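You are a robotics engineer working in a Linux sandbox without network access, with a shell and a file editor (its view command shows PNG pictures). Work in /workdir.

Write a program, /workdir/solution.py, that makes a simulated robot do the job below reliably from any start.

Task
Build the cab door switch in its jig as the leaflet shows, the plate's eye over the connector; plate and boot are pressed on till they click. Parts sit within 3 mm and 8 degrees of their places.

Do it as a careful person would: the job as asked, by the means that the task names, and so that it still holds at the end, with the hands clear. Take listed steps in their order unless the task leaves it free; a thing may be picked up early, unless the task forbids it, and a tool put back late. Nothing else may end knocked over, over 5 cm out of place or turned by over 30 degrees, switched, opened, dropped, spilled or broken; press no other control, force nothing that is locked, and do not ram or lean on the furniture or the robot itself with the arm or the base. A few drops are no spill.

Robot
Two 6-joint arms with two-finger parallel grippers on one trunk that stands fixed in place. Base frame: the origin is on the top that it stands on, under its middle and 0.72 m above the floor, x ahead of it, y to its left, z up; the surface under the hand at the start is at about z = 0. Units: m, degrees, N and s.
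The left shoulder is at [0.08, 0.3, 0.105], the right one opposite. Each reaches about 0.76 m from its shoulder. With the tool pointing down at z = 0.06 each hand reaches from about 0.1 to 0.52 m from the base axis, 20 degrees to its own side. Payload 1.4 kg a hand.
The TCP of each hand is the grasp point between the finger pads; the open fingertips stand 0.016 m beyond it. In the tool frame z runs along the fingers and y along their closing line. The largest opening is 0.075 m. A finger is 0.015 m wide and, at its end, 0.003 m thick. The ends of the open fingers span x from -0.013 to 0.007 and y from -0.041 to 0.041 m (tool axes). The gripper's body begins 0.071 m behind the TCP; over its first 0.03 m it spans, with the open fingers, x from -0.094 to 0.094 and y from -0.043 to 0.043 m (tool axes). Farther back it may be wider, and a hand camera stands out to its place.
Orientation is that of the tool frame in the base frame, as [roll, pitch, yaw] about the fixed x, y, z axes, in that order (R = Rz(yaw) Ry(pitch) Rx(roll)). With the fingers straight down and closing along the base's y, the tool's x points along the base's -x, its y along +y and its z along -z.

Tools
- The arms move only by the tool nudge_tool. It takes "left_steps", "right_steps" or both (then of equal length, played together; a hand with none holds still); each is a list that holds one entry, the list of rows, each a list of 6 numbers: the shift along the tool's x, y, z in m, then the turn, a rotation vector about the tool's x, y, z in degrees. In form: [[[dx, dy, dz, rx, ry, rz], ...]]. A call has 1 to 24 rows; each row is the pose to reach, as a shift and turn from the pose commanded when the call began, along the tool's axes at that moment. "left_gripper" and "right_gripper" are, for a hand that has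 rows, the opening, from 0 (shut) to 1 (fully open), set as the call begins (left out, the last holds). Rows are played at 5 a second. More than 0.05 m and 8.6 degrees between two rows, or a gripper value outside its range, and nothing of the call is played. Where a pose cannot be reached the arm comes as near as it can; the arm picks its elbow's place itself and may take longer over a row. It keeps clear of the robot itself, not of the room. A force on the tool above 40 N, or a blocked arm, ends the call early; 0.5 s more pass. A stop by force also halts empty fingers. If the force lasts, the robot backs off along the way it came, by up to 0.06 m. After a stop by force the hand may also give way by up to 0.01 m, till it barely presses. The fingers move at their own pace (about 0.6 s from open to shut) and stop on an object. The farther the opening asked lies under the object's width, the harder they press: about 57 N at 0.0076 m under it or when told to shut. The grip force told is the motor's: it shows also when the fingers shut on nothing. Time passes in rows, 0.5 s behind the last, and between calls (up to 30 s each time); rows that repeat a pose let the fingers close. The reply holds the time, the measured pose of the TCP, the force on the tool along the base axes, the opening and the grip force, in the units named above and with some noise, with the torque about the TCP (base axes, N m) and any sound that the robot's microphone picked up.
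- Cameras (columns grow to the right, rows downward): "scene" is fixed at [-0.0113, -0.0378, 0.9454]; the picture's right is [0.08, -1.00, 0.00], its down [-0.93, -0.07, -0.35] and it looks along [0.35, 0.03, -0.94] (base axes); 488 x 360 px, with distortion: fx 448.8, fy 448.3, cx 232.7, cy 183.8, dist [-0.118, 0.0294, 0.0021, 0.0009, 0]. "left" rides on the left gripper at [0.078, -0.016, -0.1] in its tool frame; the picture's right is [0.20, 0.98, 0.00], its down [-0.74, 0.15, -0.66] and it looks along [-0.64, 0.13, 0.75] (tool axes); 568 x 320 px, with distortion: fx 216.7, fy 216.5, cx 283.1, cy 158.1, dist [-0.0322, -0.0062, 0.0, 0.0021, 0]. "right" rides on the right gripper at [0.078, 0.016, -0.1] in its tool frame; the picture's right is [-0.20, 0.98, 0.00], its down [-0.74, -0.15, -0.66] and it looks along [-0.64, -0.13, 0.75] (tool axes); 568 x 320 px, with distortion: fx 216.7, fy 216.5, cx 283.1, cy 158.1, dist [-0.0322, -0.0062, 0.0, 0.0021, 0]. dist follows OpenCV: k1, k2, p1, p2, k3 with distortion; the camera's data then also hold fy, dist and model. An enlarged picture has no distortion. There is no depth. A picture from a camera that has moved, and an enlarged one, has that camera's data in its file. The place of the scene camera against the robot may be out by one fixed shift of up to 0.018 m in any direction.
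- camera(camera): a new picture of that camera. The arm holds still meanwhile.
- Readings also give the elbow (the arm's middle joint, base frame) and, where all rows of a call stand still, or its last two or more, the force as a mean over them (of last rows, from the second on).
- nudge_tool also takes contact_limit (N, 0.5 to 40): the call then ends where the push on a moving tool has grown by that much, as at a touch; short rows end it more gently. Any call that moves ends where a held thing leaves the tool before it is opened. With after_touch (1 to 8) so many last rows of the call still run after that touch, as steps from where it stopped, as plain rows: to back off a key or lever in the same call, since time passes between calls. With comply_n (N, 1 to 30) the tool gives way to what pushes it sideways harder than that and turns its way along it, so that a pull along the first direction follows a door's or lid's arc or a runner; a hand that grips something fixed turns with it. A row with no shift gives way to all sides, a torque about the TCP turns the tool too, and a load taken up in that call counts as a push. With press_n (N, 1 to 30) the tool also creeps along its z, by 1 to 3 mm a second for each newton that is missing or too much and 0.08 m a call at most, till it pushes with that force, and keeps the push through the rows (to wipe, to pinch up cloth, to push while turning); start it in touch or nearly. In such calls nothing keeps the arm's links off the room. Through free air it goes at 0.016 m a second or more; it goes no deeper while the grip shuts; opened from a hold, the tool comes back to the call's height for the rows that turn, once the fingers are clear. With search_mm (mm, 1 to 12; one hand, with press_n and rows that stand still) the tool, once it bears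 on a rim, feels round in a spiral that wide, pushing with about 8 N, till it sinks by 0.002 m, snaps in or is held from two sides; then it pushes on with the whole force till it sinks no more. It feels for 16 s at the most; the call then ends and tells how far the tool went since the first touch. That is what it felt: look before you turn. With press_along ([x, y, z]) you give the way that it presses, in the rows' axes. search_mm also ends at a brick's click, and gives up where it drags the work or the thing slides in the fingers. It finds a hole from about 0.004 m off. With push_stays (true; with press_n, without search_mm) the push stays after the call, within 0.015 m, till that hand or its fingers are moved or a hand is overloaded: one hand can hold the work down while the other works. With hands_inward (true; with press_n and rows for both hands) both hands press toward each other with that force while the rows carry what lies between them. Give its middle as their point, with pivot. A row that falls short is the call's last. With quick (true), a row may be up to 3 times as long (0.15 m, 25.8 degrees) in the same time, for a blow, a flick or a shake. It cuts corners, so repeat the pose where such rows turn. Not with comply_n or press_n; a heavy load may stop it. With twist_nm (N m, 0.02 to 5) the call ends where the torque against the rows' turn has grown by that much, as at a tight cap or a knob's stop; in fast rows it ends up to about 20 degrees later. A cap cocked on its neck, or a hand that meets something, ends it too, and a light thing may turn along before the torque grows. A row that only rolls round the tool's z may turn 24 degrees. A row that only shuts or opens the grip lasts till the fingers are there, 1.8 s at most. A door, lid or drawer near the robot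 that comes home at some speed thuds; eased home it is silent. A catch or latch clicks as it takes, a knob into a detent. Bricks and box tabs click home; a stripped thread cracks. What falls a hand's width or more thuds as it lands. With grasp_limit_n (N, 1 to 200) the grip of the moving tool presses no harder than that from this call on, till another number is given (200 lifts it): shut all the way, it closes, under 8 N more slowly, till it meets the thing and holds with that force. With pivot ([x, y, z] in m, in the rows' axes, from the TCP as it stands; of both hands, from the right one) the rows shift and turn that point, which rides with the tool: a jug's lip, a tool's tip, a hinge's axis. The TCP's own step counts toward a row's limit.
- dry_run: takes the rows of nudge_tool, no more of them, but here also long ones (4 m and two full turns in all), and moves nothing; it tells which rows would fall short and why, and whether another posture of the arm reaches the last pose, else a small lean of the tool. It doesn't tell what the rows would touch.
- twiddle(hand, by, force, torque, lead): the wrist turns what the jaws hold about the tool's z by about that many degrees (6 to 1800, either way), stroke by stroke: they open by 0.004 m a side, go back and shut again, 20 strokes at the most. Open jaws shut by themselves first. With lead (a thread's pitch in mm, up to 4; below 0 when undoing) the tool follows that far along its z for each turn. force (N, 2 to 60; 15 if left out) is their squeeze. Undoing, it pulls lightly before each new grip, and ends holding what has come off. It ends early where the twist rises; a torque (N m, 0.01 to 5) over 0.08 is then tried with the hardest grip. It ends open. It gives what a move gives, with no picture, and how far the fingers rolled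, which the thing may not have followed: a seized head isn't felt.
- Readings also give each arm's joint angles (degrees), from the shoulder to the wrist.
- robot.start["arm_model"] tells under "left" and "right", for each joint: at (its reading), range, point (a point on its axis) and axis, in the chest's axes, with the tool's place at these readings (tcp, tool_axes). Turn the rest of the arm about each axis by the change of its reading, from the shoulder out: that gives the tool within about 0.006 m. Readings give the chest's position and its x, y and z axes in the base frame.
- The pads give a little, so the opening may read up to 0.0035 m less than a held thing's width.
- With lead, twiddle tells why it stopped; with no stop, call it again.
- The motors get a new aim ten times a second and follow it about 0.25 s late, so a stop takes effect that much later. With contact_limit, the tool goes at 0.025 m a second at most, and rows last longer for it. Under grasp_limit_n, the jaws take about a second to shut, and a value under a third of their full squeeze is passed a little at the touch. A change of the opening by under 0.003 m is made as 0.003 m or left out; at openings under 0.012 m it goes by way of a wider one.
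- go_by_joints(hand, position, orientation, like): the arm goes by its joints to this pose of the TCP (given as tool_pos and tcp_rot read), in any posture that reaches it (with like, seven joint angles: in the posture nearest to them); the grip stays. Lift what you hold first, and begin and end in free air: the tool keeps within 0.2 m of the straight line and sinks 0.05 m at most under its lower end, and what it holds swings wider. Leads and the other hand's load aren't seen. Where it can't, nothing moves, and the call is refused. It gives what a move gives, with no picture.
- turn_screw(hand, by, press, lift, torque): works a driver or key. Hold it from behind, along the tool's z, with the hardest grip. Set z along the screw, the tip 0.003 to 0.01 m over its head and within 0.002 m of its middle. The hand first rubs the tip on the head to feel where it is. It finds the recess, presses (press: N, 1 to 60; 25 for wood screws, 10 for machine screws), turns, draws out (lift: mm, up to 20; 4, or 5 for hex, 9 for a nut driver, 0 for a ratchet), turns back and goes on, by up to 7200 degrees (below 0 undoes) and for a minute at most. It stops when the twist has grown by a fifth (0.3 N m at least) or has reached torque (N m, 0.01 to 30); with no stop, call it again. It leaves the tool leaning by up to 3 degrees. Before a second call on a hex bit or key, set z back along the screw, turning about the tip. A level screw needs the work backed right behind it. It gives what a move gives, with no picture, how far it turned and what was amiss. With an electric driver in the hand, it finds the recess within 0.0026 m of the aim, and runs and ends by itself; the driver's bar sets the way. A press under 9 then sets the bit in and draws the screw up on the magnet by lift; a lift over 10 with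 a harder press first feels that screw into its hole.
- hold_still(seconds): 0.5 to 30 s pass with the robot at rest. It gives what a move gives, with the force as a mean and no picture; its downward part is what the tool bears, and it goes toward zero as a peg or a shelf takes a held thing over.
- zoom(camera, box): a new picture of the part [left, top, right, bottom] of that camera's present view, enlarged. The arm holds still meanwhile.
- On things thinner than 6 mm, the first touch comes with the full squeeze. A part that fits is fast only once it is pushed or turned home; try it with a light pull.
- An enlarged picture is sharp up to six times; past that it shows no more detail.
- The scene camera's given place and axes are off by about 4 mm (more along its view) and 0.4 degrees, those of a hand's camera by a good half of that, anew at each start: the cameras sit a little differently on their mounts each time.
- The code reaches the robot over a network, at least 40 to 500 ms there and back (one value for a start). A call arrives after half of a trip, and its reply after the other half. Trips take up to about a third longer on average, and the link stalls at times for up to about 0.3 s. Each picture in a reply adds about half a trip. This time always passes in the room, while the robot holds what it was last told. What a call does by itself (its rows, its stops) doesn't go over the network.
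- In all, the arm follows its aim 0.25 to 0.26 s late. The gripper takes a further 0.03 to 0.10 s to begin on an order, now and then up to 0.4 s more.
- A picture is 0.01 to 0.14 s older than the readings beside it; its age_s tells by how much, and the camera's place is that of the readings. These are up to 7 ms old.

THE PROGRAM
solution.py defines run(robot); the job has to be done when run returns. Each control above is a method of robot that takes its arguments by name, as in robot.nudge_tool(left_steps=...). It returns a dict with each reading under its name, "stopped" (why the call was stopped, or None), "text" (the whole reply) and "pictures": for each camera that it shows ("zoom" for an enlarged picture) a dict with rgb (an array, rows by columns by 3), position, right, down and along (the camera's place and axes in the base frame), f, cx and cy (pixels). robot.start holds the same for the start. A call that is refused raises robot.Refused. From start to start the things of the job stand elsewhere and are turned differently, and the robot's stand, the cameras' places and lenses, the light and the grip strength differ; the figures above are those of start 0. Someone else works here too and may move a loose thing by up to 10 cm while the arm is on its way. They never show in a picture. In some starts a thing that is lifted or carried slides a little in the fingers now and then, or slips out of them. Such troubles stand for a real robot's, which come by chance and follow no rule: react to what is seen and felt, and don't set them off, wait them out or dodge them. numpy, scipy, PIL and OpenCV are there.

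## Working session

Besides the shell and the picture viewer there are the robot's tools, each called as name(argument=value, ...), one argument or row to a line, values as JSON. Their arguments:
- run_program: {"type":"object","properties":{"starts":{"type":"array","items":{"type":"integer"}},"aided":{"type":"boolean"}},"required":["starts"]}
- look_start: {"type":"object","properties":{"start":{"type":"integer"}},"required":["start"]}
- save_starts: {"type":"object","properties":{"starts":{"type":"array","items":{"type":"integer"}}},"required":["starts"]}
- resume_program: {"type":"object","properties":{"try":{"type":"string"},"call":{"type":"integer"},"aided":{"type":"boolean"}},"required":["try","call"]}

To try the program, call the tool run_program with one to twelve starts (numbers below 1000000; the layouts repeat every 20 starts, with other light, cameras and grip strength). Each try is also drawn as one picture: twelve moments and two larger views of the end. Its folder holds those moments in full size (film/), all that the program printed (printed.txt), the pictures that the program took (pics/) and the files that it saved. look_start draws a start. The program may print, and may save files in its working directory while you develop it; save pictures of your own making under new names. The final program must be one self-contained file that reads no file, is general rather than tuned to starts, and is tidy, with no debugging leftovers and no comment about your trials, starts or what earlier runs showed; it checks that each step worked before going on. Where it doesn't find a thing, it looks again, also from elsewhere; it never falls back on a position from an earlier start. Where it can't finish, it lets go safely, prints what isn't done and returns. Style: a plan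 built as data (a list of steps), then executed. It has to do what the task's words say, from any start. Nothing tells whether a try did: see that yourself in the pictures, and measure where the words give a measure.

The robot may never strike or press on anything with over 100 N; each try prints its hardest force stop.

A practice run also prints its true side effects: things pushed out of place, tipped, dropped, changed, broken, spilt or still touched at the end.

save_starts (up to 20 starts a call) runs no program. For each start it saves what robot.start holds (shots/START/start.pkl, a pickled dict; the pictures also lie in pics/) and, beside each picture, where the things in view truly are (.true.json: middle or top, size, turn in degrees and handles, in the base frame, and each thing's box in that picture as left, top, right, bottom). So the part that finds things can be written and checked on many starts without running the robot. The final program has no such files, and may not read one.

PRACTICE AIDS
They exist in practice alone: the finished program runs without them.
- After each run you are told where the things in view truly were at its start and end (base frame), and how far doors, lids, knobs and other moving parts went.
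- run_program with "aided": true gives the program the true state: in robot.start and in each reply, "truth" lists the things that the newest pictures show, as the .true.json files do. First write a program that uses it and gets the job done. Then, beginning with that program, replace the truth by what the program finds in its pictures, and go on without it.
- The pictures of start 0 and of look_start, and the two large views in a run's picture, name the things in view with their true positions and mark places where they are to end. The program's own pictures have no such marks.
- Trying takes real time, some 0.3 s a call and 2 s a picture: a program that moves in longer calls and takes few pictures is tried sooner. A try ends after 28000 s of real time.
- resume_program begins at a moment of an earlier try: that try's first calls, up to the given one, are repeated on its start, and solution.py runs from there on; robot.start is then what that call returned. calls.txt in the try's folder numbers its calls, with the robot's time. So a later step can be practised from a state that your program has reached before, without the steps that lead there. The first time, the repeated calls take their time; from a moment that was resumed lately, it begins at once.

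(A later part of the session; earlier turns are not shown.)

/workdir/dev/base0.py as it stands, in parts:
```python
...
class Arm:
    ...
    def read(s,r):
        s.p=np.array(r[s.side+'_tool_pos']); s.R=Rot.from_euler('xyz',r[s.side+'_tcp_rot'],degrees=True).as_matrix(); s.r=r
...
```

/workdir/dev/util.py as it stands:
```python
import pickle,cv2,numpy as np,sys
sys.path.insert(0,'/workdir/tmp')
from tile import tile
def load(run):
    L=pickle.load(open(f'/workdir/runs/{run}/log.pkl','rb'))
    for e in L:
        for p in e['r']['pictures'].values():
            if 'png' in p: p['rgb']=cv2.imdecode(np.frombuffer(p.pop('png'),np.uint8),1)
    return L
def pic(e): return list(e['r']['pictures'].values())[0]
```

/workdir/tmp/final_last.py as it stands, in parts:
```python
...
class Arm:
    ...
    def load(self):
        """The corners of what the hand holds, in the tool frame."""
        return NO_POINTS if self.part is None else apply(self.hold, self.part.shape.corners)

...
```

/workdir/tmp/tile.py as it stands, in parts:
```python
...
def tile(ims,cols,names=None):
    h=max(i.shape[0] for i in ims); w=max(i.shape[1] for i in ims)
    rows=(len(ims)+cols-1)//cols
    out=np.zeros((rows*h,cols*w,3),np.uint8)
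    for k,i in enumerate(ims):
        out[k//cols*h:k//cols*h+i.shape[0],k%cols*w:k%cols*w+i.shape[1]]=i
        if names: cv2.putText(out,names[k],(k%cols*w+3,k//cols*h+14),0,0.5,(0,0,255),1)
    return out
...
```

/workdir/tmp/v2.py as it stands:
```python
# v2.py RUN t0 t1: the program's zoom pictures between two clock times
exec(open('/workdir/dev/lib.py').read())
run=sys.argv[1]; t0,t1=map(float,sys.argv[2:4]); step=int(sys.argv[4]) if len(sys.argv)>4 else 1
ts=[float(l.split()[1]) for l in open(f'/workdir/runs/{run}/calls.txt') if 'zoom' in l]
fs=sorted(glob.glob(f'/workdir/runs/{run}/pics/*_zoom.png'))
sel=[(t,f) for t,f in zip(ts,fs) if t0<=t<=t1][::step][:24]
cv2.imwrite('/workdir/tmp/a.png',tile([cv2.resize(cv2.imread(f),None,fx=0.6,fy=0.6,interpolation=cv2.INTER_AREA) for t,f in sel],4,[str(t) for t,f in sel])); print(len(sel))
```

View /workdir/runs/047_start711/film.png

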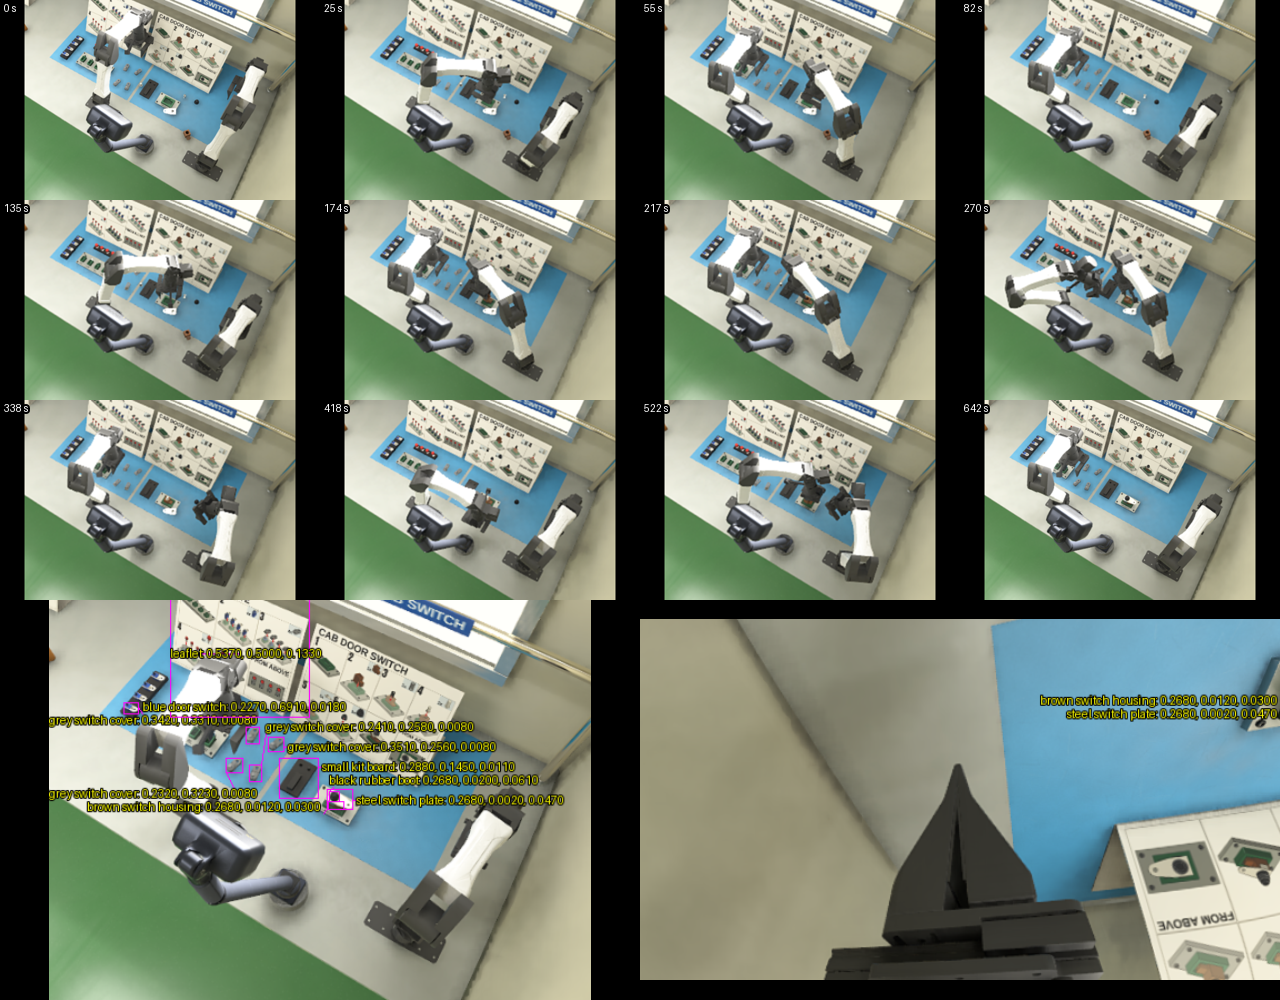

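```bash
cd /workdir; cat > tmp/v4.py <<'E'
# the last pair of jig pictures of each step
exec(open('/workdir/dev/lib.py').read())
import json
rows=[];names=[]
for run in sys.argv[1:]:
    L=[l.split() for l in open(f'/workdir/runs/{run}/calls.txt')]
    z=[(int(l[0]),float(l[1])) for l in L if 'zoom' in l]
    fs=sorted(glob.glob(f'/workdir/runs/{run}/pics/*_zoom.png'))
    groups=[]
    for (n,t),f in zip(z,fs):
        if groups and n==groups[-1][-1][0]+1: groups[-1].append((n,t,f))
        else: groups.append([(n,t,f)])
    def far(g):
        if len(g)!=2: return False
        a,b=(np.array(json.load(open(e[2][:-4]+'.json'))['position']) for e in g)
        return np.linalg.norm(a-b)>0.05
    kinds=[far(g) for g in groups]+[False]
    last=[g for k,g in enumerate(groups) if kinds[k] and not kinds[k+1]]
    ims=[]
    for g in last:
        e=min(g,key=lambda e: json.load(open(e[2][:-4]+'.json'))['along'][2])
        im=cv2.imread(e[2]); ims.append((cv2.resize(im,None,fx=0.55,fy=0.55,interpolation=cv2.INTER_AREA),f'{run[-3:]} {e[1]:.0f}s'))
    ims=ims[-6:]
    ims+=[(0*ims[0][0],'')]*(6-len(ims))
    rows+=[i for i,_ in ims]; names+=[n for _,n in ims]
cv2.imwrite('/workdir/tmp/a.png',tile(rows,6,names))
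E
python3 tmp/v4.py 047_start70{0,1,2,3,4,5} 2>&1 | tail -3; cp tmp/a.png tmp/a1.png; python3 tmp/v4.py 047_start70{6,7,8,9} 047_start71{0,1} 2>&1 | tail -3; cp tmp/a.png tmp/a2.png
```

```text
(no output)
```

View /workdir/tmp/a1.png

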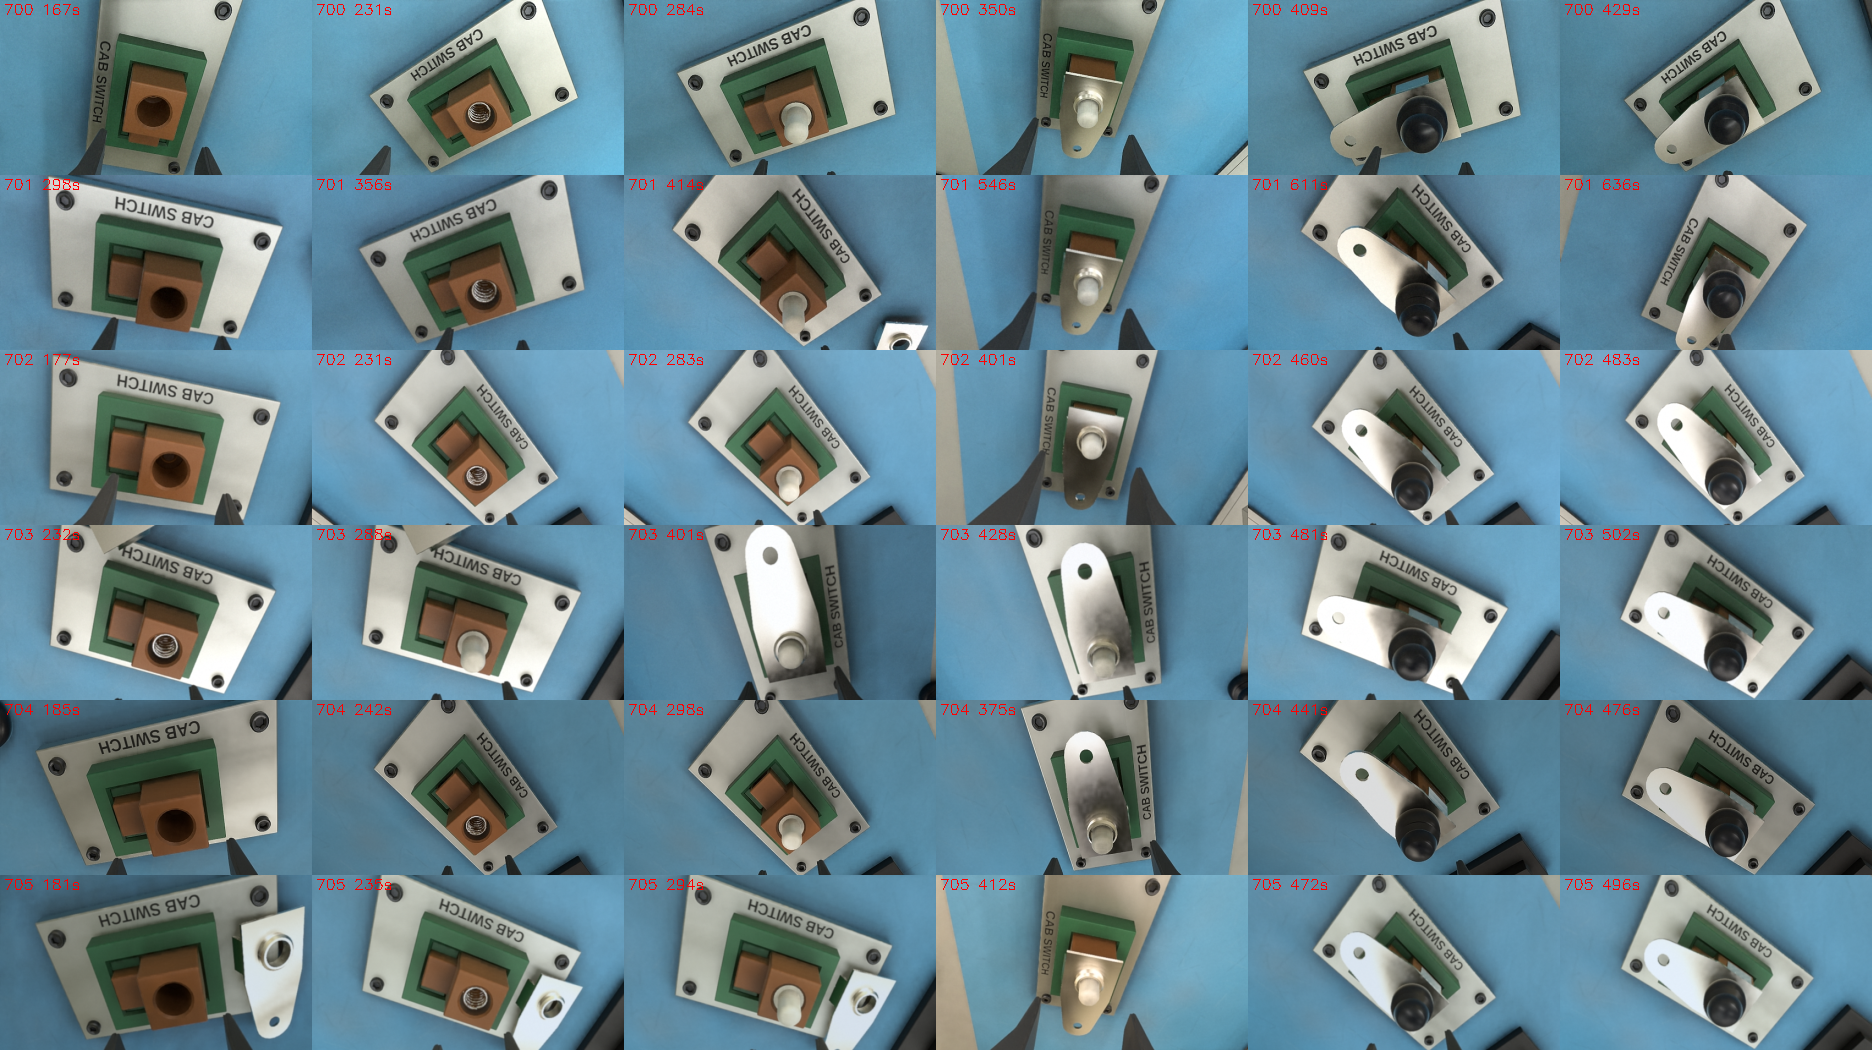

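View /workdir/tmp/a2.png

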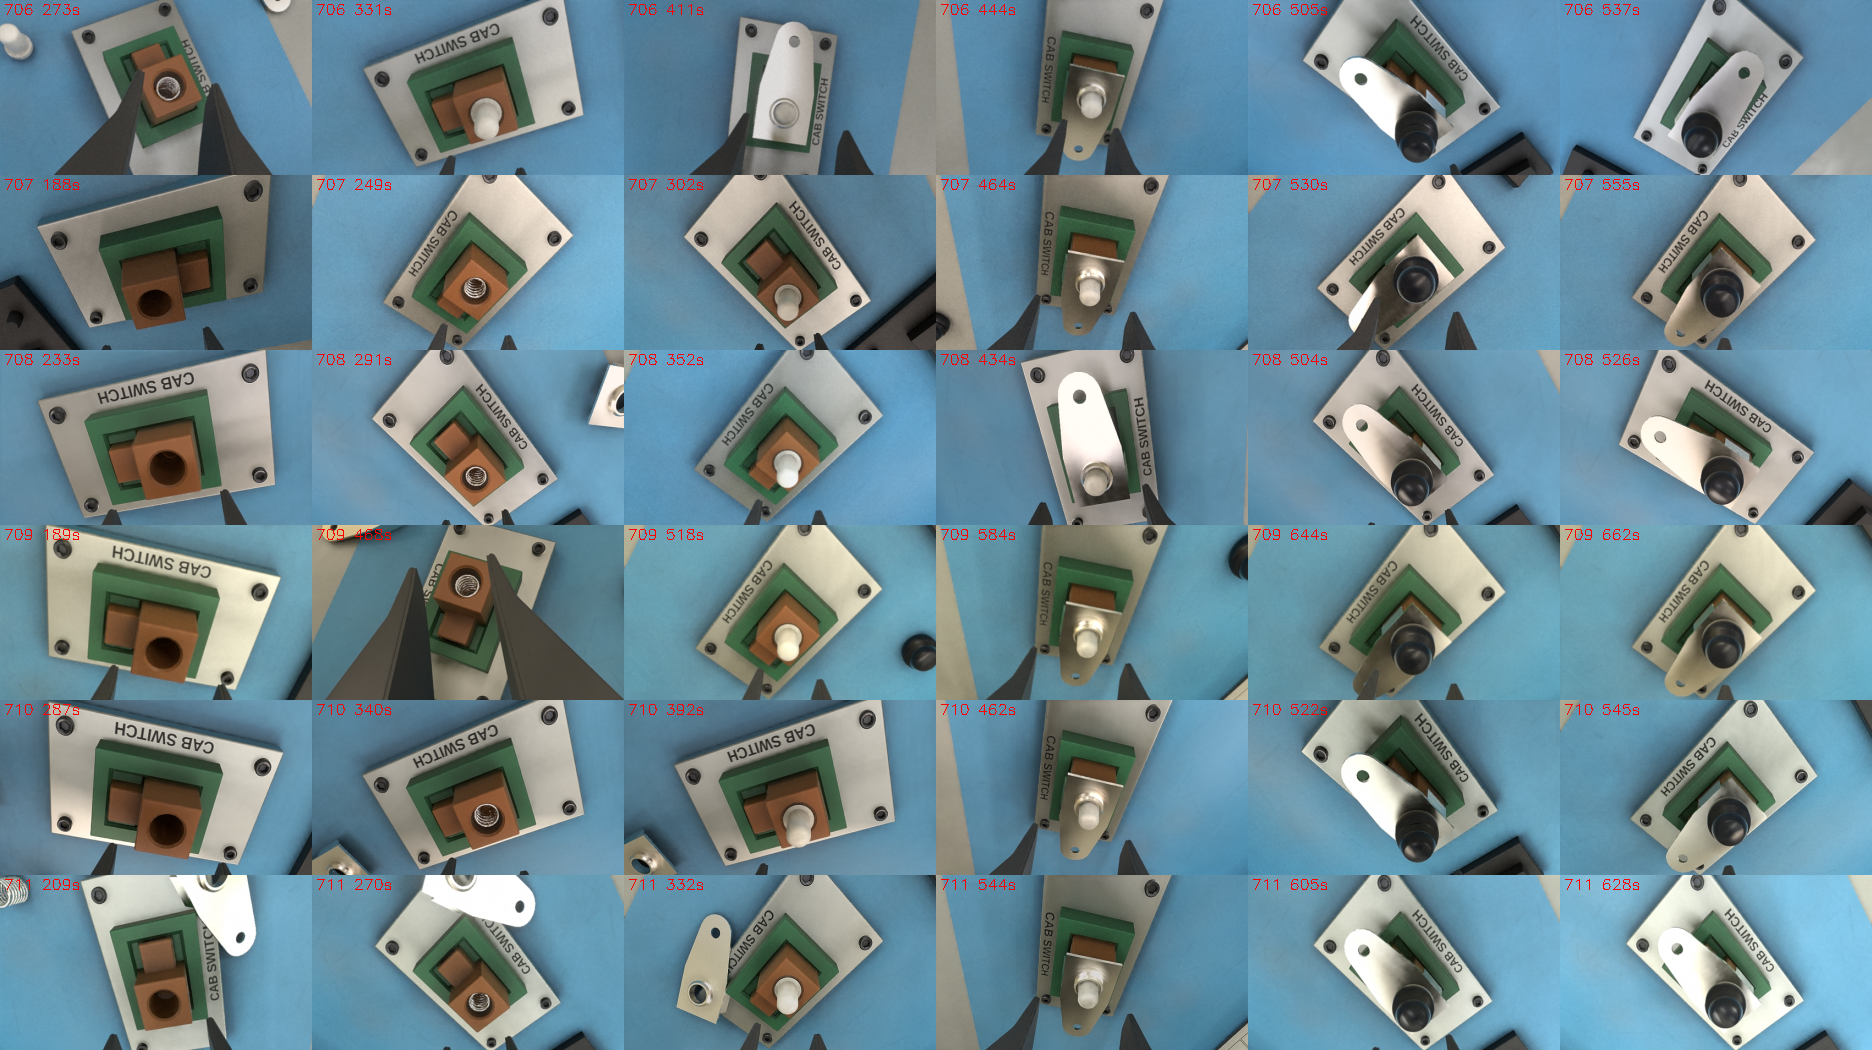

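```bash
cd /workdir; python3 tmp/v2.py 047_start709 192 330 1 2>&1 | tail -2; md5sum solution.py
```

```text
24
6e5e88c29b0bb0a1d67400b6e1cdff8c  solution.py
```

View /workdir/tmp/a.png

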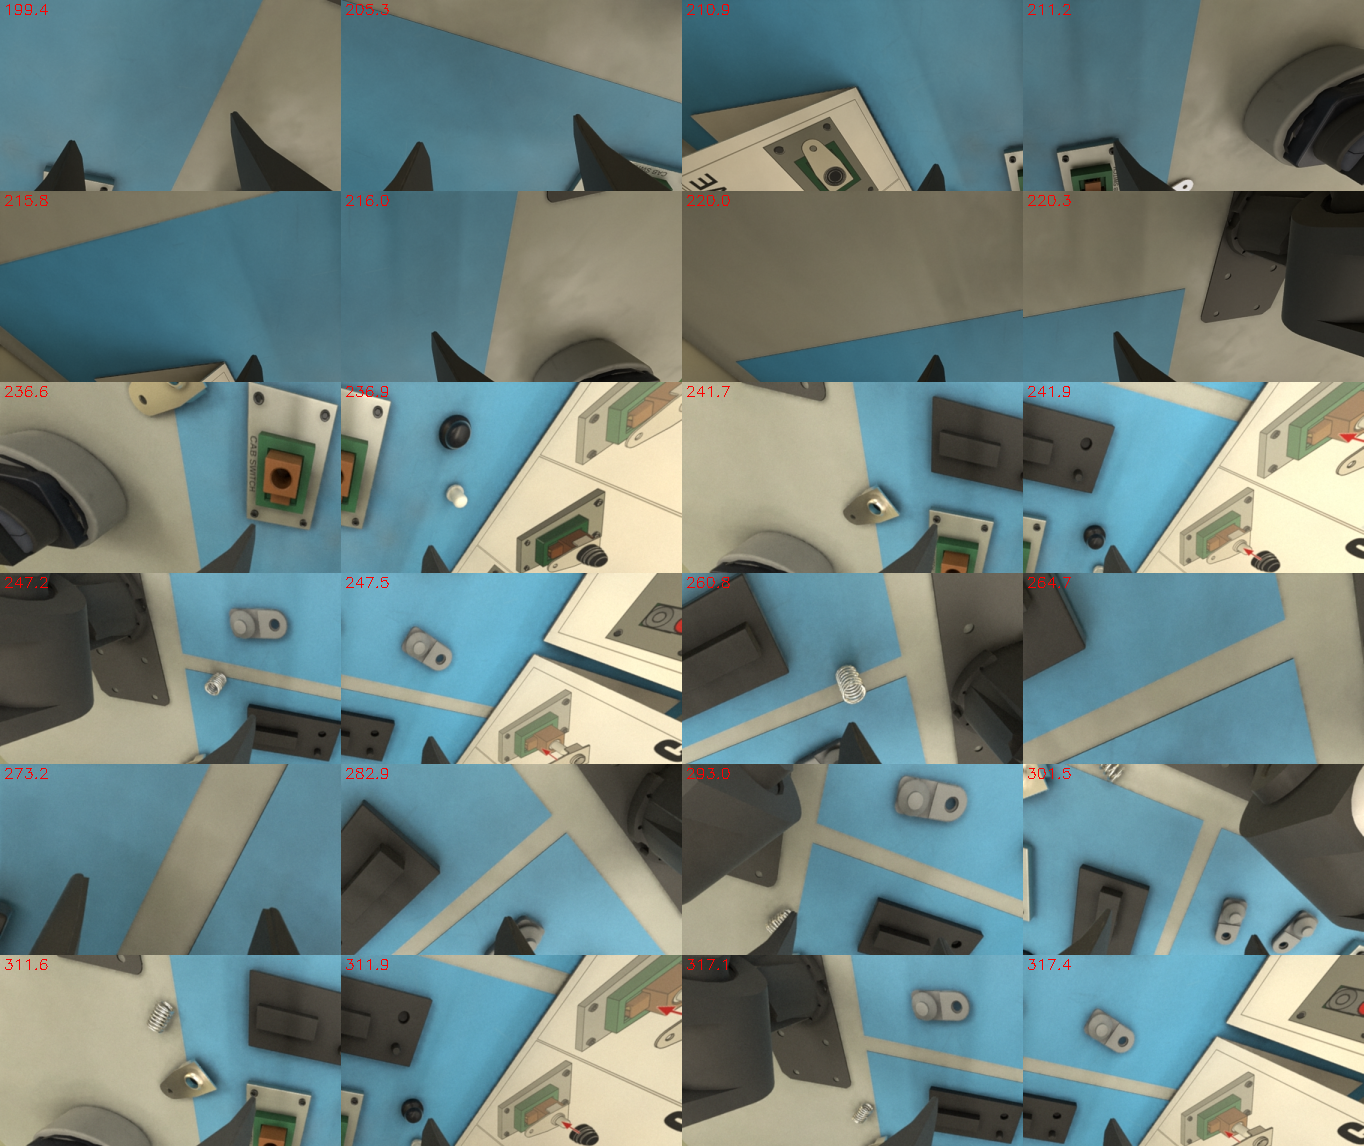

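run_program(
  starts=[712,713,714,715,716,717,718,719],
)

```text
start 712: the program ran to its end; ended at 503 s after 323 calls; force stops 0; side effects: none; picture: runs/048_start712/film.png
truly, at the start (base frame, m): brown switch housing middle [0.197, -0.151, 0.018], turned 81.0 degrees; coil spring middle [0.3, -0.094, 0.013], turned -131.0 degrees; white plunger middle [0.309, 0.071, 0.015], turned 145.0 degrees; steel switch plate middle [0.282, -0.009, 0.009], turned 17.0 degrees; black rubber boot middle [0.208, -0.081, 0.011], turned 165.0 degrees; grey switch cover middle [0.301, 0.256, 0.008], turned -16.0 degrees; boot tip middle [0.278, 0.33, 0.018], slid to 0.0 (shut 0.0, open 0.004); grey switch cover middle [0.292, 0.331, 0.008], turned 6.0 degrees; red thumb screw middle [0.318, 0.44, 0.024], turned -90.0 degrees; red thumb screw middle [0.318, 0.48, 0.024], turned -90.0 degrees; leaflet middle [0.487, 0.5, 0.133], turned -90.0 degrees; screw holder middle [0.318, 0.5, 0.008], turned -90.0 degrees; grey switch cover middle [0.182, 0.323, 0.008], turned -10.0 degrees; small kit board middle [0.238, 0.145, 0.011], turned -90.0 degrees; boot tip middle [0.168, 0.325, 0.018], slid to 0.0 (shut 0.0, open 0.004); red thumb screw middle [0.318, 0.52, 0.024], turned -90.0 degrees
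truly, at the end (base frame, m): brown switch housing middle [0.218, 0.012, 0.03], turned -90.0 degrees; steel switch plate middle [0.218, 0.002, 0.047], turned -90.0 degrees; black rubber boot middle [0.218, 0.02, 0.061], turned 165.0 degrees; boot tip middle [0.168, 0.325, 0.018], slid to 0.0 (shut 0.0, open 0.004); boot tip middle [0.278, 0.33, 0.018], slid to 0.0 (shut 0.0, open 0.004); grey switch cover middle [0.182, 0.323, 0.008], turned -10.0 degrees; grey switch cover middle [0.292, 0.331, 0.008], turned 6.0 degrees; boot tip middle [0.288, 0.26, 0.018], slid to 0.0 (shut 0.0, open 0.004); grey switch cover middle [0.301, 0.256, 0.008], turned -16.0 degrees; red thumb screw middle [0.318, 0.44, 0.024], turned -90.0 degrees; red thumb screw middle [0.318, 0.48, 0.024], turned -90.0 degrees; screw holder middle [0.318, 0.5, 0.008], turned -90.0 degrees; small kit board middle [0.238, 0.145, 0.011], turned -90.0 degrees; red thumb screw middle [0.318, 0.52, 0.024], turned -90.0 degrees; leaflet middle [0.487, 0.5, 0.133], turned -90.0 degrees; switch carrier middle [0.243, 0.7, 0.008], turned -90.0 degrees
truly, parts that move: boot tip slides from 0 (shut) to 4 (open) mm: 0 at the start, 0 to 0 on the way, 0 at the end
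find the jig
measure the arms against the jig
find the parts
put the housing into the pocket
  the housing has slipped out of the fingers
put the spring into the bore
put the plunger on the spring
put the plate on, its eye over the connector
press the plate till it clicks
put the boot on
  the boot is no longer under the hand
press the boot till it clicks
take the hands away
The switch is built.

start 713: the program ran to its end; ended at 447 s after 306 calls; force stops 0; side effects: none; picture: runs/048_start713/film.png
truly, at the start (base frame, m): brown switch housing middle [0.187, -0.074, 0.018], turned 124.0 degrees; coil spring middle [0.278, -0.008, 0.013], turned 36.0 degrees; white plunger middle [0.228, -0.13, 0.015], turned 38.0 degrees; steel switch plate middle [0.273, 0.237, 0.006], turned 113.0 degrees; black rubber boot middle [0.289, 0.057, 0.011], turned -8.0 degrees; boot tip middle [0.256, 0.288, 0.018], slid to 0.0 (shut 0.0, open 0.004); grey switch cover middle [0.268, 0.283, 0.008], turned -22.0 degrees; boot tip middle [0.278, 0.38, 0.018], slid to 0.0 (shut 0.0, open 0.004); grey switch cover middle [0.292, 0.381, 0.008], turned 6.0 degrees; grey switch cover middle [0.191, 0.308, 0.008], turned 11.0 degrees; grey switch cover middle [0.182, 0.373, 0.008], turned -10.0 degrees; small kit board middle [0.195, 0.179, 0.011], turned -96.0 degrees; red thumb screw middle [0.318, 0.49, 0.024], turned -90.0 degrees; red thumb screw middle [0.318, 0.53, 0.024], turned -90.0 degrees; screw holder middle [0.318, 0.55, 0.008], turned -90.0 degrees; leaflet middle [0.445, -0.048, 0.133], turned -82.0 degrees
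truly, at the end (base frame, m): brown switch housing middle [0.218, 0.062, 0.03], turned -90.0 degrees; coil spring middle [0.218, 0.07, 0.031], turned 37.0 degrees; steel switch plate middle [0.218, 0.052, 0.047], turned -90.0 degrees; black rubber boot middle [0.218, 0.07, 0.061], turned 6.0 degrees; boot tip middle [0.256, 0.288, 0.018], slid to 0.0 (shut 0.0, open 0.004); grey switch cover middle [0.191, 0.308, 0.008], turned 11.0 degrees; boot tip middle [0.278, 0.38, 0.018], slid to 0.0 (shut 0.0, open 0.004); grey switch cover middle [0.182, 0.373, 0.008], turned -10.0 degrees; grey switch cover middle [0.268, 0.283, 0.008], turned -22.0 degrees; grey switch cover middle [0.292, 0.381, 0.008], turned 6.0 degrees; small kit board middle [0.195, 0.179, 0.011], turned -96.0 degrees; red thumb screw middle [0.318, 0.49, 0.024], turned -90.0 degrees; red thumb screw middle [0.318, 0.53, 0.024], turned -90.0 degrees; screw holder middle [0.318, 0.55, 0.008], turned -90.0 degrees; red thumb screw middle [0.318, 0.57, 0.024], turned -90.0 degrees; leaflet middle [0.487, 0.55, 0.133], turned -90.0 degrees
truly, parts that move: boot tip slides from 0 (shut) to 4 (open) mm: 0 at the start, 0 to 0 on the way, 0 at the end
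find the jig
measure the arms against the jig
find the parts
put the housing into the pocket
put the spring into the bore
put the plunger on the spring
put the plate on, its eye over the connector
press the plate till it clicks
put the boot on
press the boot till it clicks
take the hands away
The switch is built.

start 714: the program ran to its end; ended at 500 s after 297 calls; force stops 0; side effects: none; picture: runs/048_start714/film.png
truly, at the start (base frame, m): brown switch housing middle [0.159, -0.106, 0.018], turned 60.0 degrees; coil spring middle [0.252, 0.0, 0.023], turned -90.0 degrees; white plunger middle [0.1, 0.099, 0.015], turned 118.0 degrees; steel switch plate middle [0.106, 0.011, 0.006], turned -147.0 degrees; black rubber boot middle [0.233, -0.105, 0.011], turned -44.0 degrees; boot tip middle [0.288, 0.26, 0.018], slid to 0.0 (shut 0.0, open 0.004); grey switch cover middle [0.301, 0.256, 0.008], turned -16.0 degrees; boot tip middle [0.278, 0.33, 0.018], slid to 0.0 (shut 0.0, open 0.004); grey switch cover middle [0.292, 0.331, 0.008], turned 6.0 degrees; small kit board middle [0.238, 0.145, 0.011], turned -90.0 degrees; leaflet middle [0.406, -0.102, 0.133], turned -90.0 degrees; red thumb screw middle [0.318, 0.44, 0.024], turned -90.0 degrees; grey switch cover middle [0.182, 0.323, 0.008], turned -10.0 degrees; boot tip middle [0.168, 0.325, 0.018], slid to 0.0 (shut 0.0, open 0.004); red thumb screw middle [0.318, 0.48, 0.024], turned -90.0 degrees; leaflet middle [0.487, 0.5, 0.133], turned -90.0 degrees
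truly, at the end (base frame, m): brown switch housing middle [0.218, 0.012, 0.03], turned -90.0 degrees; steel switch plate middle [0.218, 0.002, 0.047], turned -90.0 degrees; black rubber boot middle [0.218, 0.02, 0.061], turned -43.0 degrees; boot tip middle [0.168, 0.325, 0.018], slid to 0.0 (shut 0.0, open 0.004); boot tip middle [0.278, 0.33, 0.018], slid to 0.0 (shut 0.0, open 0.004); grey switch cover middle [0.182, 0.323, 0.008], turned -10.0 degrees; grey switch cover middle [0.292, 0.331, 0.008], turned 6.0 degrees; grey switch cover middle [0.191, 0.258, 0.008], turned 11.0 degrees; boot tip middle [0.288, 0.26, 0.018], slid to 0.0 (shut 0.0, open 0.004); grey switch cover middle [0.301, 0.256, 0.008], turned -16.0 degrees; red thumb screw middle [0.318, 0.44, 0.024], turned -90.0 degrees; red thumb screw middle [0.318, 0.48, 0.024], turned -90.0 degrees; small kit board middle [0.238, 0.145, 0.011], turned -90.0 degrees; screw holder middle [0.318, 0.5, 0.008], turned -90.0 degrees; red thumb screw middle [0.318, 0.52, 0.024], turned -90.0 degrees; leaflet middle [0.406, -0.102, 0.133], turned -90.0 degrees
truly, parts that move: boot tip slides from 0 (shut) to 4 (open) mm: 0 at the start, 0 to 0 on the way, 0 at the end
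find the jig
measure the arms against the jig
find the parts
put the housing into the pocket
put the spring into the bore
put the plunger on the spring
put the plate on, its eye over the connector
press the plate till it clicks
put the boot on
press the boot till it clicks
take the hands away
The switch is built.

start 715: the program ran to its end; ended at 490 s after 302 calls; force stops 0; side effects: none; picture: runs/048_start715/film.png
truly, at the start (base frame, m): brown switch housing middle [0.227, 0.099, 0.018], turned -75.0 degrees; coil spring middle [0.207, 0.04, 0.013], turned 28.0 degrees; white plunger middle [0.402, 0.021, 0.015], turned -163.0 degrees; steel switch plate middle [0.406, -0.046, 0.006], turned 94.0 degrees; black rubber boot middle [0.302, -0.092, 0.011], turned 58.0 degrees; boot tip middle [0.388, 0.26, 0.018], slid to 0.0 (shut 0.0, open 0.004); boot tip middle [0.378, 0.33, 0.018], slid to 0.0 (shut 0.0, open 0.004); grey switch cover middle [0.401, 0.256, 0.008], turned -16.0 degrees; grey switch cover middle [0.392, 0.331, 0.008], turned 6.0 degrees; grey switch cover middle [0.291, 0.258, 0.008], turned 11.0 degrees; grey switch cover middle [0.282, 0.323, 0.008], turned -10.0 degrees; boot tip middle [0.268, 0.325, 0.018], slid to 0.0 (shut 0.0, open 0.004); red thumb screw middle [0.418, 0.44, 0.024], turned -90.0 degrees; small kit board middle [0.338, 0.145, 0.011], turned -90.0 degrees; red thumb screw middle [0.418, 0.48, 0.024], turned -90.0 degrees; screw holder middle [0.418, 0.5, 0.008], turned -90.0 degrees
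truly, at the end (base frame, m): brown switch housing middle [0.318, 0.012, 0.03], turned -90.0 degrees; white plunger middle [0.318, 0.02, 0.052], turned -161.0 degrees; steel switch plate middle [0.318, 0.002, 0.047], turned -91.0 degrees; black rubber boot middle [0.318, 0.02, 0.061], turned 49.0 degrees; boot tip middle [0.268, 0.325, 0.018], slid to 0.0 (shut 0.0, open 0.004); grey switch cover middle [0.282, 0.323, 0.008], turned -10.0 degrees; grey switch cover middle [0.291, 0.258, 0.008], turned 11.0 degrees; boot tip middle [0.378, 0.33, 0.018], slid to 0.0 (shut 0.0, open 0.004); grey switch cover middle [0.392, 0.331, 0.008], turned 6.0 degrees; boot tip middle [0.388, 0.26, 0.018], slid to 0.0 (shut 0.0, open 0.004); grey switch cover middle [0.401, 0.256, 0.008], turned -16.0 degrees; red thumb screw middle [0.418, 0.44, 0.024], turned -90.0 degrees; small kit board middle [0.338, 0.145, 0.011], turned -90.0 degrees; red thumb screw middle [0.418, 0.48, 0.024], turned -90.0 degrees; screw holder middle [0.418, 0.5, 0.008], turned -90.0 degrees; red thumb screw middle [0.418, 0.52, 0.024], turned -90.0 degrees
truly, parts that move: boot tip slides from 0 (shut) to 4 (open) mm: 0 at the start, 0 to 0 on the way, 0 at the end
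find the jig
measure the arms against the jig
find the parts
put the housing into the pocket
put the spring into the bore
put the plunger on the spring
put the plate on, its eye over the connector
press the plate till it clicks
put the boot on
press the boot till it clicks
take the hands away
The switch is built.

start 716: the program ran to its end; ended at 456 s after 277 calls; force stops 0; side effects: none; picture: runs/048_start716/film.png
truly, at the start (base frame, m): brown switch housing middle [0.187, -0.143, 0.018], turned -101.0 degrees; coil spring middle [0.245, -0.128, 0.013], turned -120.0 degrees; white plunger middle [0.226, 0.004, 0.015], turned -22.0 degrees; steel switch plate middle [0.368, 0.181, 0.006], turned -131.0 degrees; black rubber boot middle [0.384, -0.01, 0.011], turned -52.0 degrees; boot tip middle [0.378, 0.28, 0.018], slid to 0.0 (shut 0.0, open 0.004); grey switch cover middle [0.392, 0.281, 0.008], turned 6.0 degrees; boot tip middle [0.403, 0.231, 0.018], slid to 0.0 (shut 0.0, open 0.004); red thumb screw middle [0.418, 0.39, 0.024], turned -90.0 degrees; grey switch cover middle [0.416, 0.226, 0.008], turned -22.0 degrees; red thumb screw middle [0.418, 0.43, 0.024], turned -90.0 degrees; grey switch cover middle [0.282, 0.273, 0.008], turned -10.0 degrees; grey switch cover middle [0.291, 0.208, 0.008], turned 11.0 degrees; screw holder middle [0.418, 0.45, 0.008], turned -90.0 degrees; red thumb screw middle [0.418, 0.47, 0.024], turned -90.0 degrees; small kit board middle [0.342, 0.122, 0.011], turned -96.0 degrees
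truly, at the end (base frame, m): brown switch housing middle [0.318, -0.038, 0.03], turned -90.0 degrees; steel switch plate middle [0.318, -0.048, 0.047], turned -91.0 degrees; black rubber boot middle [0.318, -0.03, 0.061], turned -48.0 degrees; grey switch cover middle [0.282, 0.273, 0.008], turned -10.0 degrees; grey switch cover middle [0.291, 0.208, 0.008], turned 11.0 degrees; boot tip middle [0.378, 0.28, 0.018], slid to 0.0 (shut 0.0, open 0.004); grey switch cover middle [0.392, 0.281, 0.008], turned 6.0 degrees; red thumb screw middle [0.418, 0.39, 0.024], turned -90.0 degrees; boot tip middle [0.403, 0.231, 0.018], slid to 0.0 (shut 0.0, open 0.004); red thumb screw middle [0.418, 0.43, 0.024], turned -90.0 degrees; grey switch cover middle [0.416, 0.226, 0.008], turned -22.0 degrees; red thumb screw middle [0.418, 0.47, 0.024], turned -90.0 degrees; screw holder middle [0.418, 0.45, 0.008], turned -90.0 degrees; small kit board middle [0.342, 0.122, 0.011], turned -96.0 degrees; switch plunger middle [0.321, 0.655, 0.038], slid to 0.0 (shut 0.0, open 0.008); blue door switch middle [0.321, 0.641, 0.018], turned -90.0 degrees
truly, parts that move: boot tip slides from 0 (shut) to 4 (open) mm: 0 at the start, 0 to 0 on the way, 0 at the end; switch plunger slides from 0 (shut) to 8 (open) mm: 0 at the start, 0 to 0 on the way, 0 at the end
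find the jig
measure the arms against the jig
find the parts
put the housing into the pocket
put the spring into the bore
put the plunger on the spring
put the plate on, its eye over the connector
press the plate till it clicks
put the boot on
press the boot till it clicks
take the hands away
The switch is built.

start 717: the program ran to its end; ended at 461 s after 284 calls; force stops 0; side effects: none; picture: runs/048_start717/film.png
truly, at the start (base frame, m): brown switch housing middle [0.443, -0.083, 0.018], turned 110.0 degrees; coil spring middle [0.446, 0.207, 0.013], turned 52.0 degrees; white plunger middle [0.329, -0.077, 0.015], turned 20.0 degrees; steel switch plate middle [0.226, 0.161, 0.006], turned 63.0 degrees; black rubber boot middle [0.242, 0.035, 0.011], turned -25.0 degrees; boot tip middle [0.388, 0.31, 0.018], slid to 0.0 (shut 0.0, open 0.004); grey switch cover middle [0.401, 0.306, 0.008], turned -16.0 degrees; boot tip middle [0.378, 0.38, 0.018], slid to 0.0 (shut 0.0, open 0.004); grey switch cover middle [0.392, 0.381, 0.008], turned 6.0 degrees; grey switch cover middle [0.291, 0.308, 0.008], turned 11.0 degrees; small kit board middle [0.338, 0.195, 0.011], turned -90.0 degrees; grey switch cover middle [0.282, 0.373, 0.008], turned -10.0 degrees; red thumb screw middle [0.418, 0.49, 0.024], turned -90.0 degrees; red thumb screw middle [0.418, 0.53, 0.024], turned -90.0 degrees; screw holder middle [0.418, 0.55, 0.008], turned -90.0 degrees; red thumb screw middle [0.418, 0.57, 0.024], turned -90.0 degrees
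truly, at the end (base frame, m): brown switch housing middle [0.318, 0.062, 0.03], turned -90.0 degrees; coil spring middle [0.318, 0.069, 0.031], turned 21.0 degrees; steel switch plate middle [0.317, 0.051, 0.047], turned -90.0 degrees; black rubber boot middle [0.318, 0.07, 0.061], turned 10.0 degrees; grey switch cover middle [0.282, 0.373, 0.008], turned -10.0 degrees; grey switch cover middle [0.291, 0.308, 0.008], turned 11.0 degrees; boot tip middle [0.378, 0.38, 0.018], slid to 0.0 (shut 0.0, open 0.004); boot tip middle [0.388, 0.31, 0.018], slid to 0.0 (shut 0.0, open 0.004); grey switch cover middle [0.392, 0.381, 0.008], turned 6.0 degrees; small kit board middle [0.338, 0.195, 0.011], turned -90.0 degrees; grey switch cover middle [0.401, 0.306, 0.008], turned -16.0 degrees; red thumb screw middle [0.418, 0.49, 0.024], turned -90.0 degrees; red thumb screw middle [0.418, 0.53, 0.024], turned -90.0 degrees; screw holder middle [0.418, 0.55, 0.008], turned -90.0 degrees; red thumb screw middle [0.418, 0.57, 0.024], turned -90.0 degrees; leaflet middle [0.587, 0.55, 0.133], turned -90.0 degrees
truly, parts that move: boot tip slides from 0 (shut) to 4 (open) mm: 0 at the start, 0 to 0 on the way, 0 at the end
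find the jig
measure the arms against the jig
find the parts
put the housing into the pocket
put the spring into the bore
put the plunger on the spring
put the plate on, its eye over the connector
press the plate till it clicks
put the boot on
press the boot till it clicks
take the hands away
The switch is built.

start 718: the program ran to its end; ended at 406 s after 281 calls; force stops 0; side effects: none; picture: runs/048_start718/film.png
truly, at the start (base frame, m): brown switch housing middle [0.14, -0.025, 0.018], turned -141.0 degrees; coil spring middle [0.254, 0.259, 0.013], turned 91.0 degrees; white plunger middle [0.308, -0.038, 0.015], turned -96.0 degrees; steel switch plate middle [0.196, 0.061, 0.006], turned -158.0 degrees; black rubber boot middle [0.267, -0.117, 0.011], turned -5.0 degrees; boot tip middle [0.338, 0.31, 0.018], slid to 0.0 (shut 0.0, open 0.004); grey switch cover middle [0.351, 0.306, 0.008], turned -16.0 degrees; boot tip middle [0.328, 0.38, 0.018], slid to 0.0 (shut 0.0, open 0.004); grey switch cover middle [0.342, 0.381, 0.008], turned 6.0 degrees; small kit board middle [0.288, 0.195, 0.011], turned -90.0 degrees; grey switch cover middle [0.241, 0.308, 0.008], turned 11.0 degrees; grey switch cover middle [0.232, 0.373, 0.008], turned -10.0 degrees; red thumb screw middle [0.368, 0.49, 0.024], turned -90.0 degrees; red thumb screw middle [0.368, 0.53, 0.024], turned -90.0 degrees; screw holder middle [0.368, 0.55, 0.008], turned -90.0 degrees; red thumb screw middle [0.368, 0.57, 0.024], turned -90.0 degrees
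truly, at the end (base frame, m): brown switch housing middle [0.268, 0.062, 0.03], turned -90.0 degrees; steel switch plate middle [0.268, 0.052, 0.047], turned -90.0 degrees; black rubber boot middle [0.268, 0.07, 0.061], turned 9.0 degrees; grey switch cover middle [0.241, 0.308, 0.008], turned 11.0 degrees; grey switch cover middle [0.232, 0.373, 0.008], turned -10.0 degrees; boot tip middle [0.328, 0.38, 0.018], slid to 0.0 (shut 0.0, open 0.004); boot tip middle [0.338, 0.31, 0.018], slid to 0.0 (shut 0.0, open 0.004); grey switch cover middle [0.342, 0.381, 0.008], turned 6.0 degrees; grey switch cover middle [0.351, 0.306, 0.008], turned -16.0 degrees; small kit board middle [0.288, 0.195, 0.011], turned -90.0 degrees; red thumb screw middle [0.368, 0.49, 0.024], turned -90.0 degrees; red thumb screw middle [0.368, 0.53, 0.024], turned -90.0 degrees; screw holder middle [0.368, 0.55, 0.008], turned -90.0 degrees; red thumb screw middle [0.368, 0.57, 0.024], turned -90.0 degrees; leaflet middle [0.537, 0.55, 0.133], turned -90.0 degrees; switch carrier middle [0.293, 0.75, 0.008], turned -90.0 degrees
truly, parts that move: boot tip slides from 0 (shut) to 4 (open) mm: 0 at the start, 0 to 0 on the way, 0 at the end
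find the jig
measure the arms against the jig
find the parts
put the housing into the pocket
put the spring into the bore
put the plunger on the spring
put the plate on, its eye over the connector
press the plate till it clicks
put the boot on
press the boot till it clicks
take the hands away
The switch is built.

start 719: the program ran to its end; ended at 445 s after 278 calls; force stops 0; side effects: none; picture: runs/048_start719/film.png
truly, at the start (base frame, m): brown switch housing middle [0.301, 0.081, 0.018], turned 7.0 degrees; coil spring middle [0.397, 0.099, 0.023], turned 20.0 degrees; white plunger middle [0.391, -0.045, 0.015], turned 87.0 degrees; steel switch plate middle [0.283, 0.151, 0.006], turned -136.0 degrees; black rubber boot middle [0.31, -0.154, 0.011], turned -70.0 degrees; boot tip middle [0.378, 0.28, 0.018], slid to 0.0 (shut 0.0, open 0.004); grey switch cover middle [0.392, 0.281, 0.008], turned 6.0 degrees; red thumb screw middle [0.418, 0.39, 0.024], turned -90.0 degrees; boot tip middle [0.325, 0.198, 0.018], slid to 0.0 (shut 0.0, open 0.004); grey switch cover middle [0.339, 0.196, 0.008], turned -9.0 degrees; red thumb screw middle [0.418, 0.43, 0.024], turned -90.0 degrees; grey switch cover middle [0.282, 0.273, 0.008], turned -10.0 degrees; screw holder middle [0.418, 0.45, 0.008], turned -90.0 degrees; red thumb screw middle [0.418, 0.47, 0.024], turned -90.0 degrees; grey switch cover middle [0.23, 0.185, 0.008], turned 18.0 degrees; leaflet middle [0.587, 0.45, 0.133], turned -90.0 degrees
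truly, at the end (base frame, m): brown switch housing middle [0.318, -0.038, 0.03], turned -90.0 degrees; coil spring middle [0.317, -0.03, 0.031], turned 45.0 degrees; white plunger middle [0.318, -0.03, 0.052], turned 148.0 degrees; steel switch plate middle [0.318, -0.048, 0.047], turned -91.0 degrees; black rubber boot middle [0.318, -0.03, 0.061], turned -42.0 degrees; grey switch cover middle [0.282, 0.273, 0.008], turned -10.0 degrees; grey switch cover middle [0.23, 0.185, 0.008], turned 18.0 degrees; boot tip middle [0.378, 0.28, 0.018], slid to 0.0 (shut 0.0, open 0.004); boot tip middle [0.325, 0.198, 0.018], slid to 0.0 (shut 0.0, open 0.004); grey switch cover middle [0.392, 0.281, 0.008], turned 6.0 degrees; grey switch cover middle [0.339, 0.196, 0.008], turned -9.0 degrees; red thumb screw middle [0.418, 0.39, 0.024], turned -90.0 degrees; red thumb screw middle [0.418, 0.43, 0.024], turned -90.0 degrees; red thumb screw middle [0.418, 0.47, 0.024], turned -90.0 degrees; screw holder middle [0.418, 0.45, 0.008], turned -90.0 degrees; small kit board middle [0.401, 0.083, 0.011], turned -84.0 degrees
truly, parts that move: boot tip slides from 0 (shut) to 4 (open) mm: 0 at the start, 0 to 0 on the way, 0 at the end
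find the jig
measure the arms against the jig
find the parts
put the housing into the pocket
put the spring into the bore
put the plunger on the spring
put the plate on, its eye over the connector
press the plate till it clicks
put the boot on
press the boot till it clicks
take the hands away
The switch is built.
```

```bash
cd /workdir; sed -i 's/ims=ims\[-6:\]/ims=ims[-7:]/; s/(6-len(ims))/(7-len(ims))/; s/tile(rows,6,names)/tile(rows,7,names)/; s/fx=0.55,fy=0.55/fx=0.45,fy=0.45/' tmp/v4.py; python3 tmp/v4.py 048_start71{2,3,4,5,6,7,8,9} 2>&1 | tail -3
```

```text
(no output)
```

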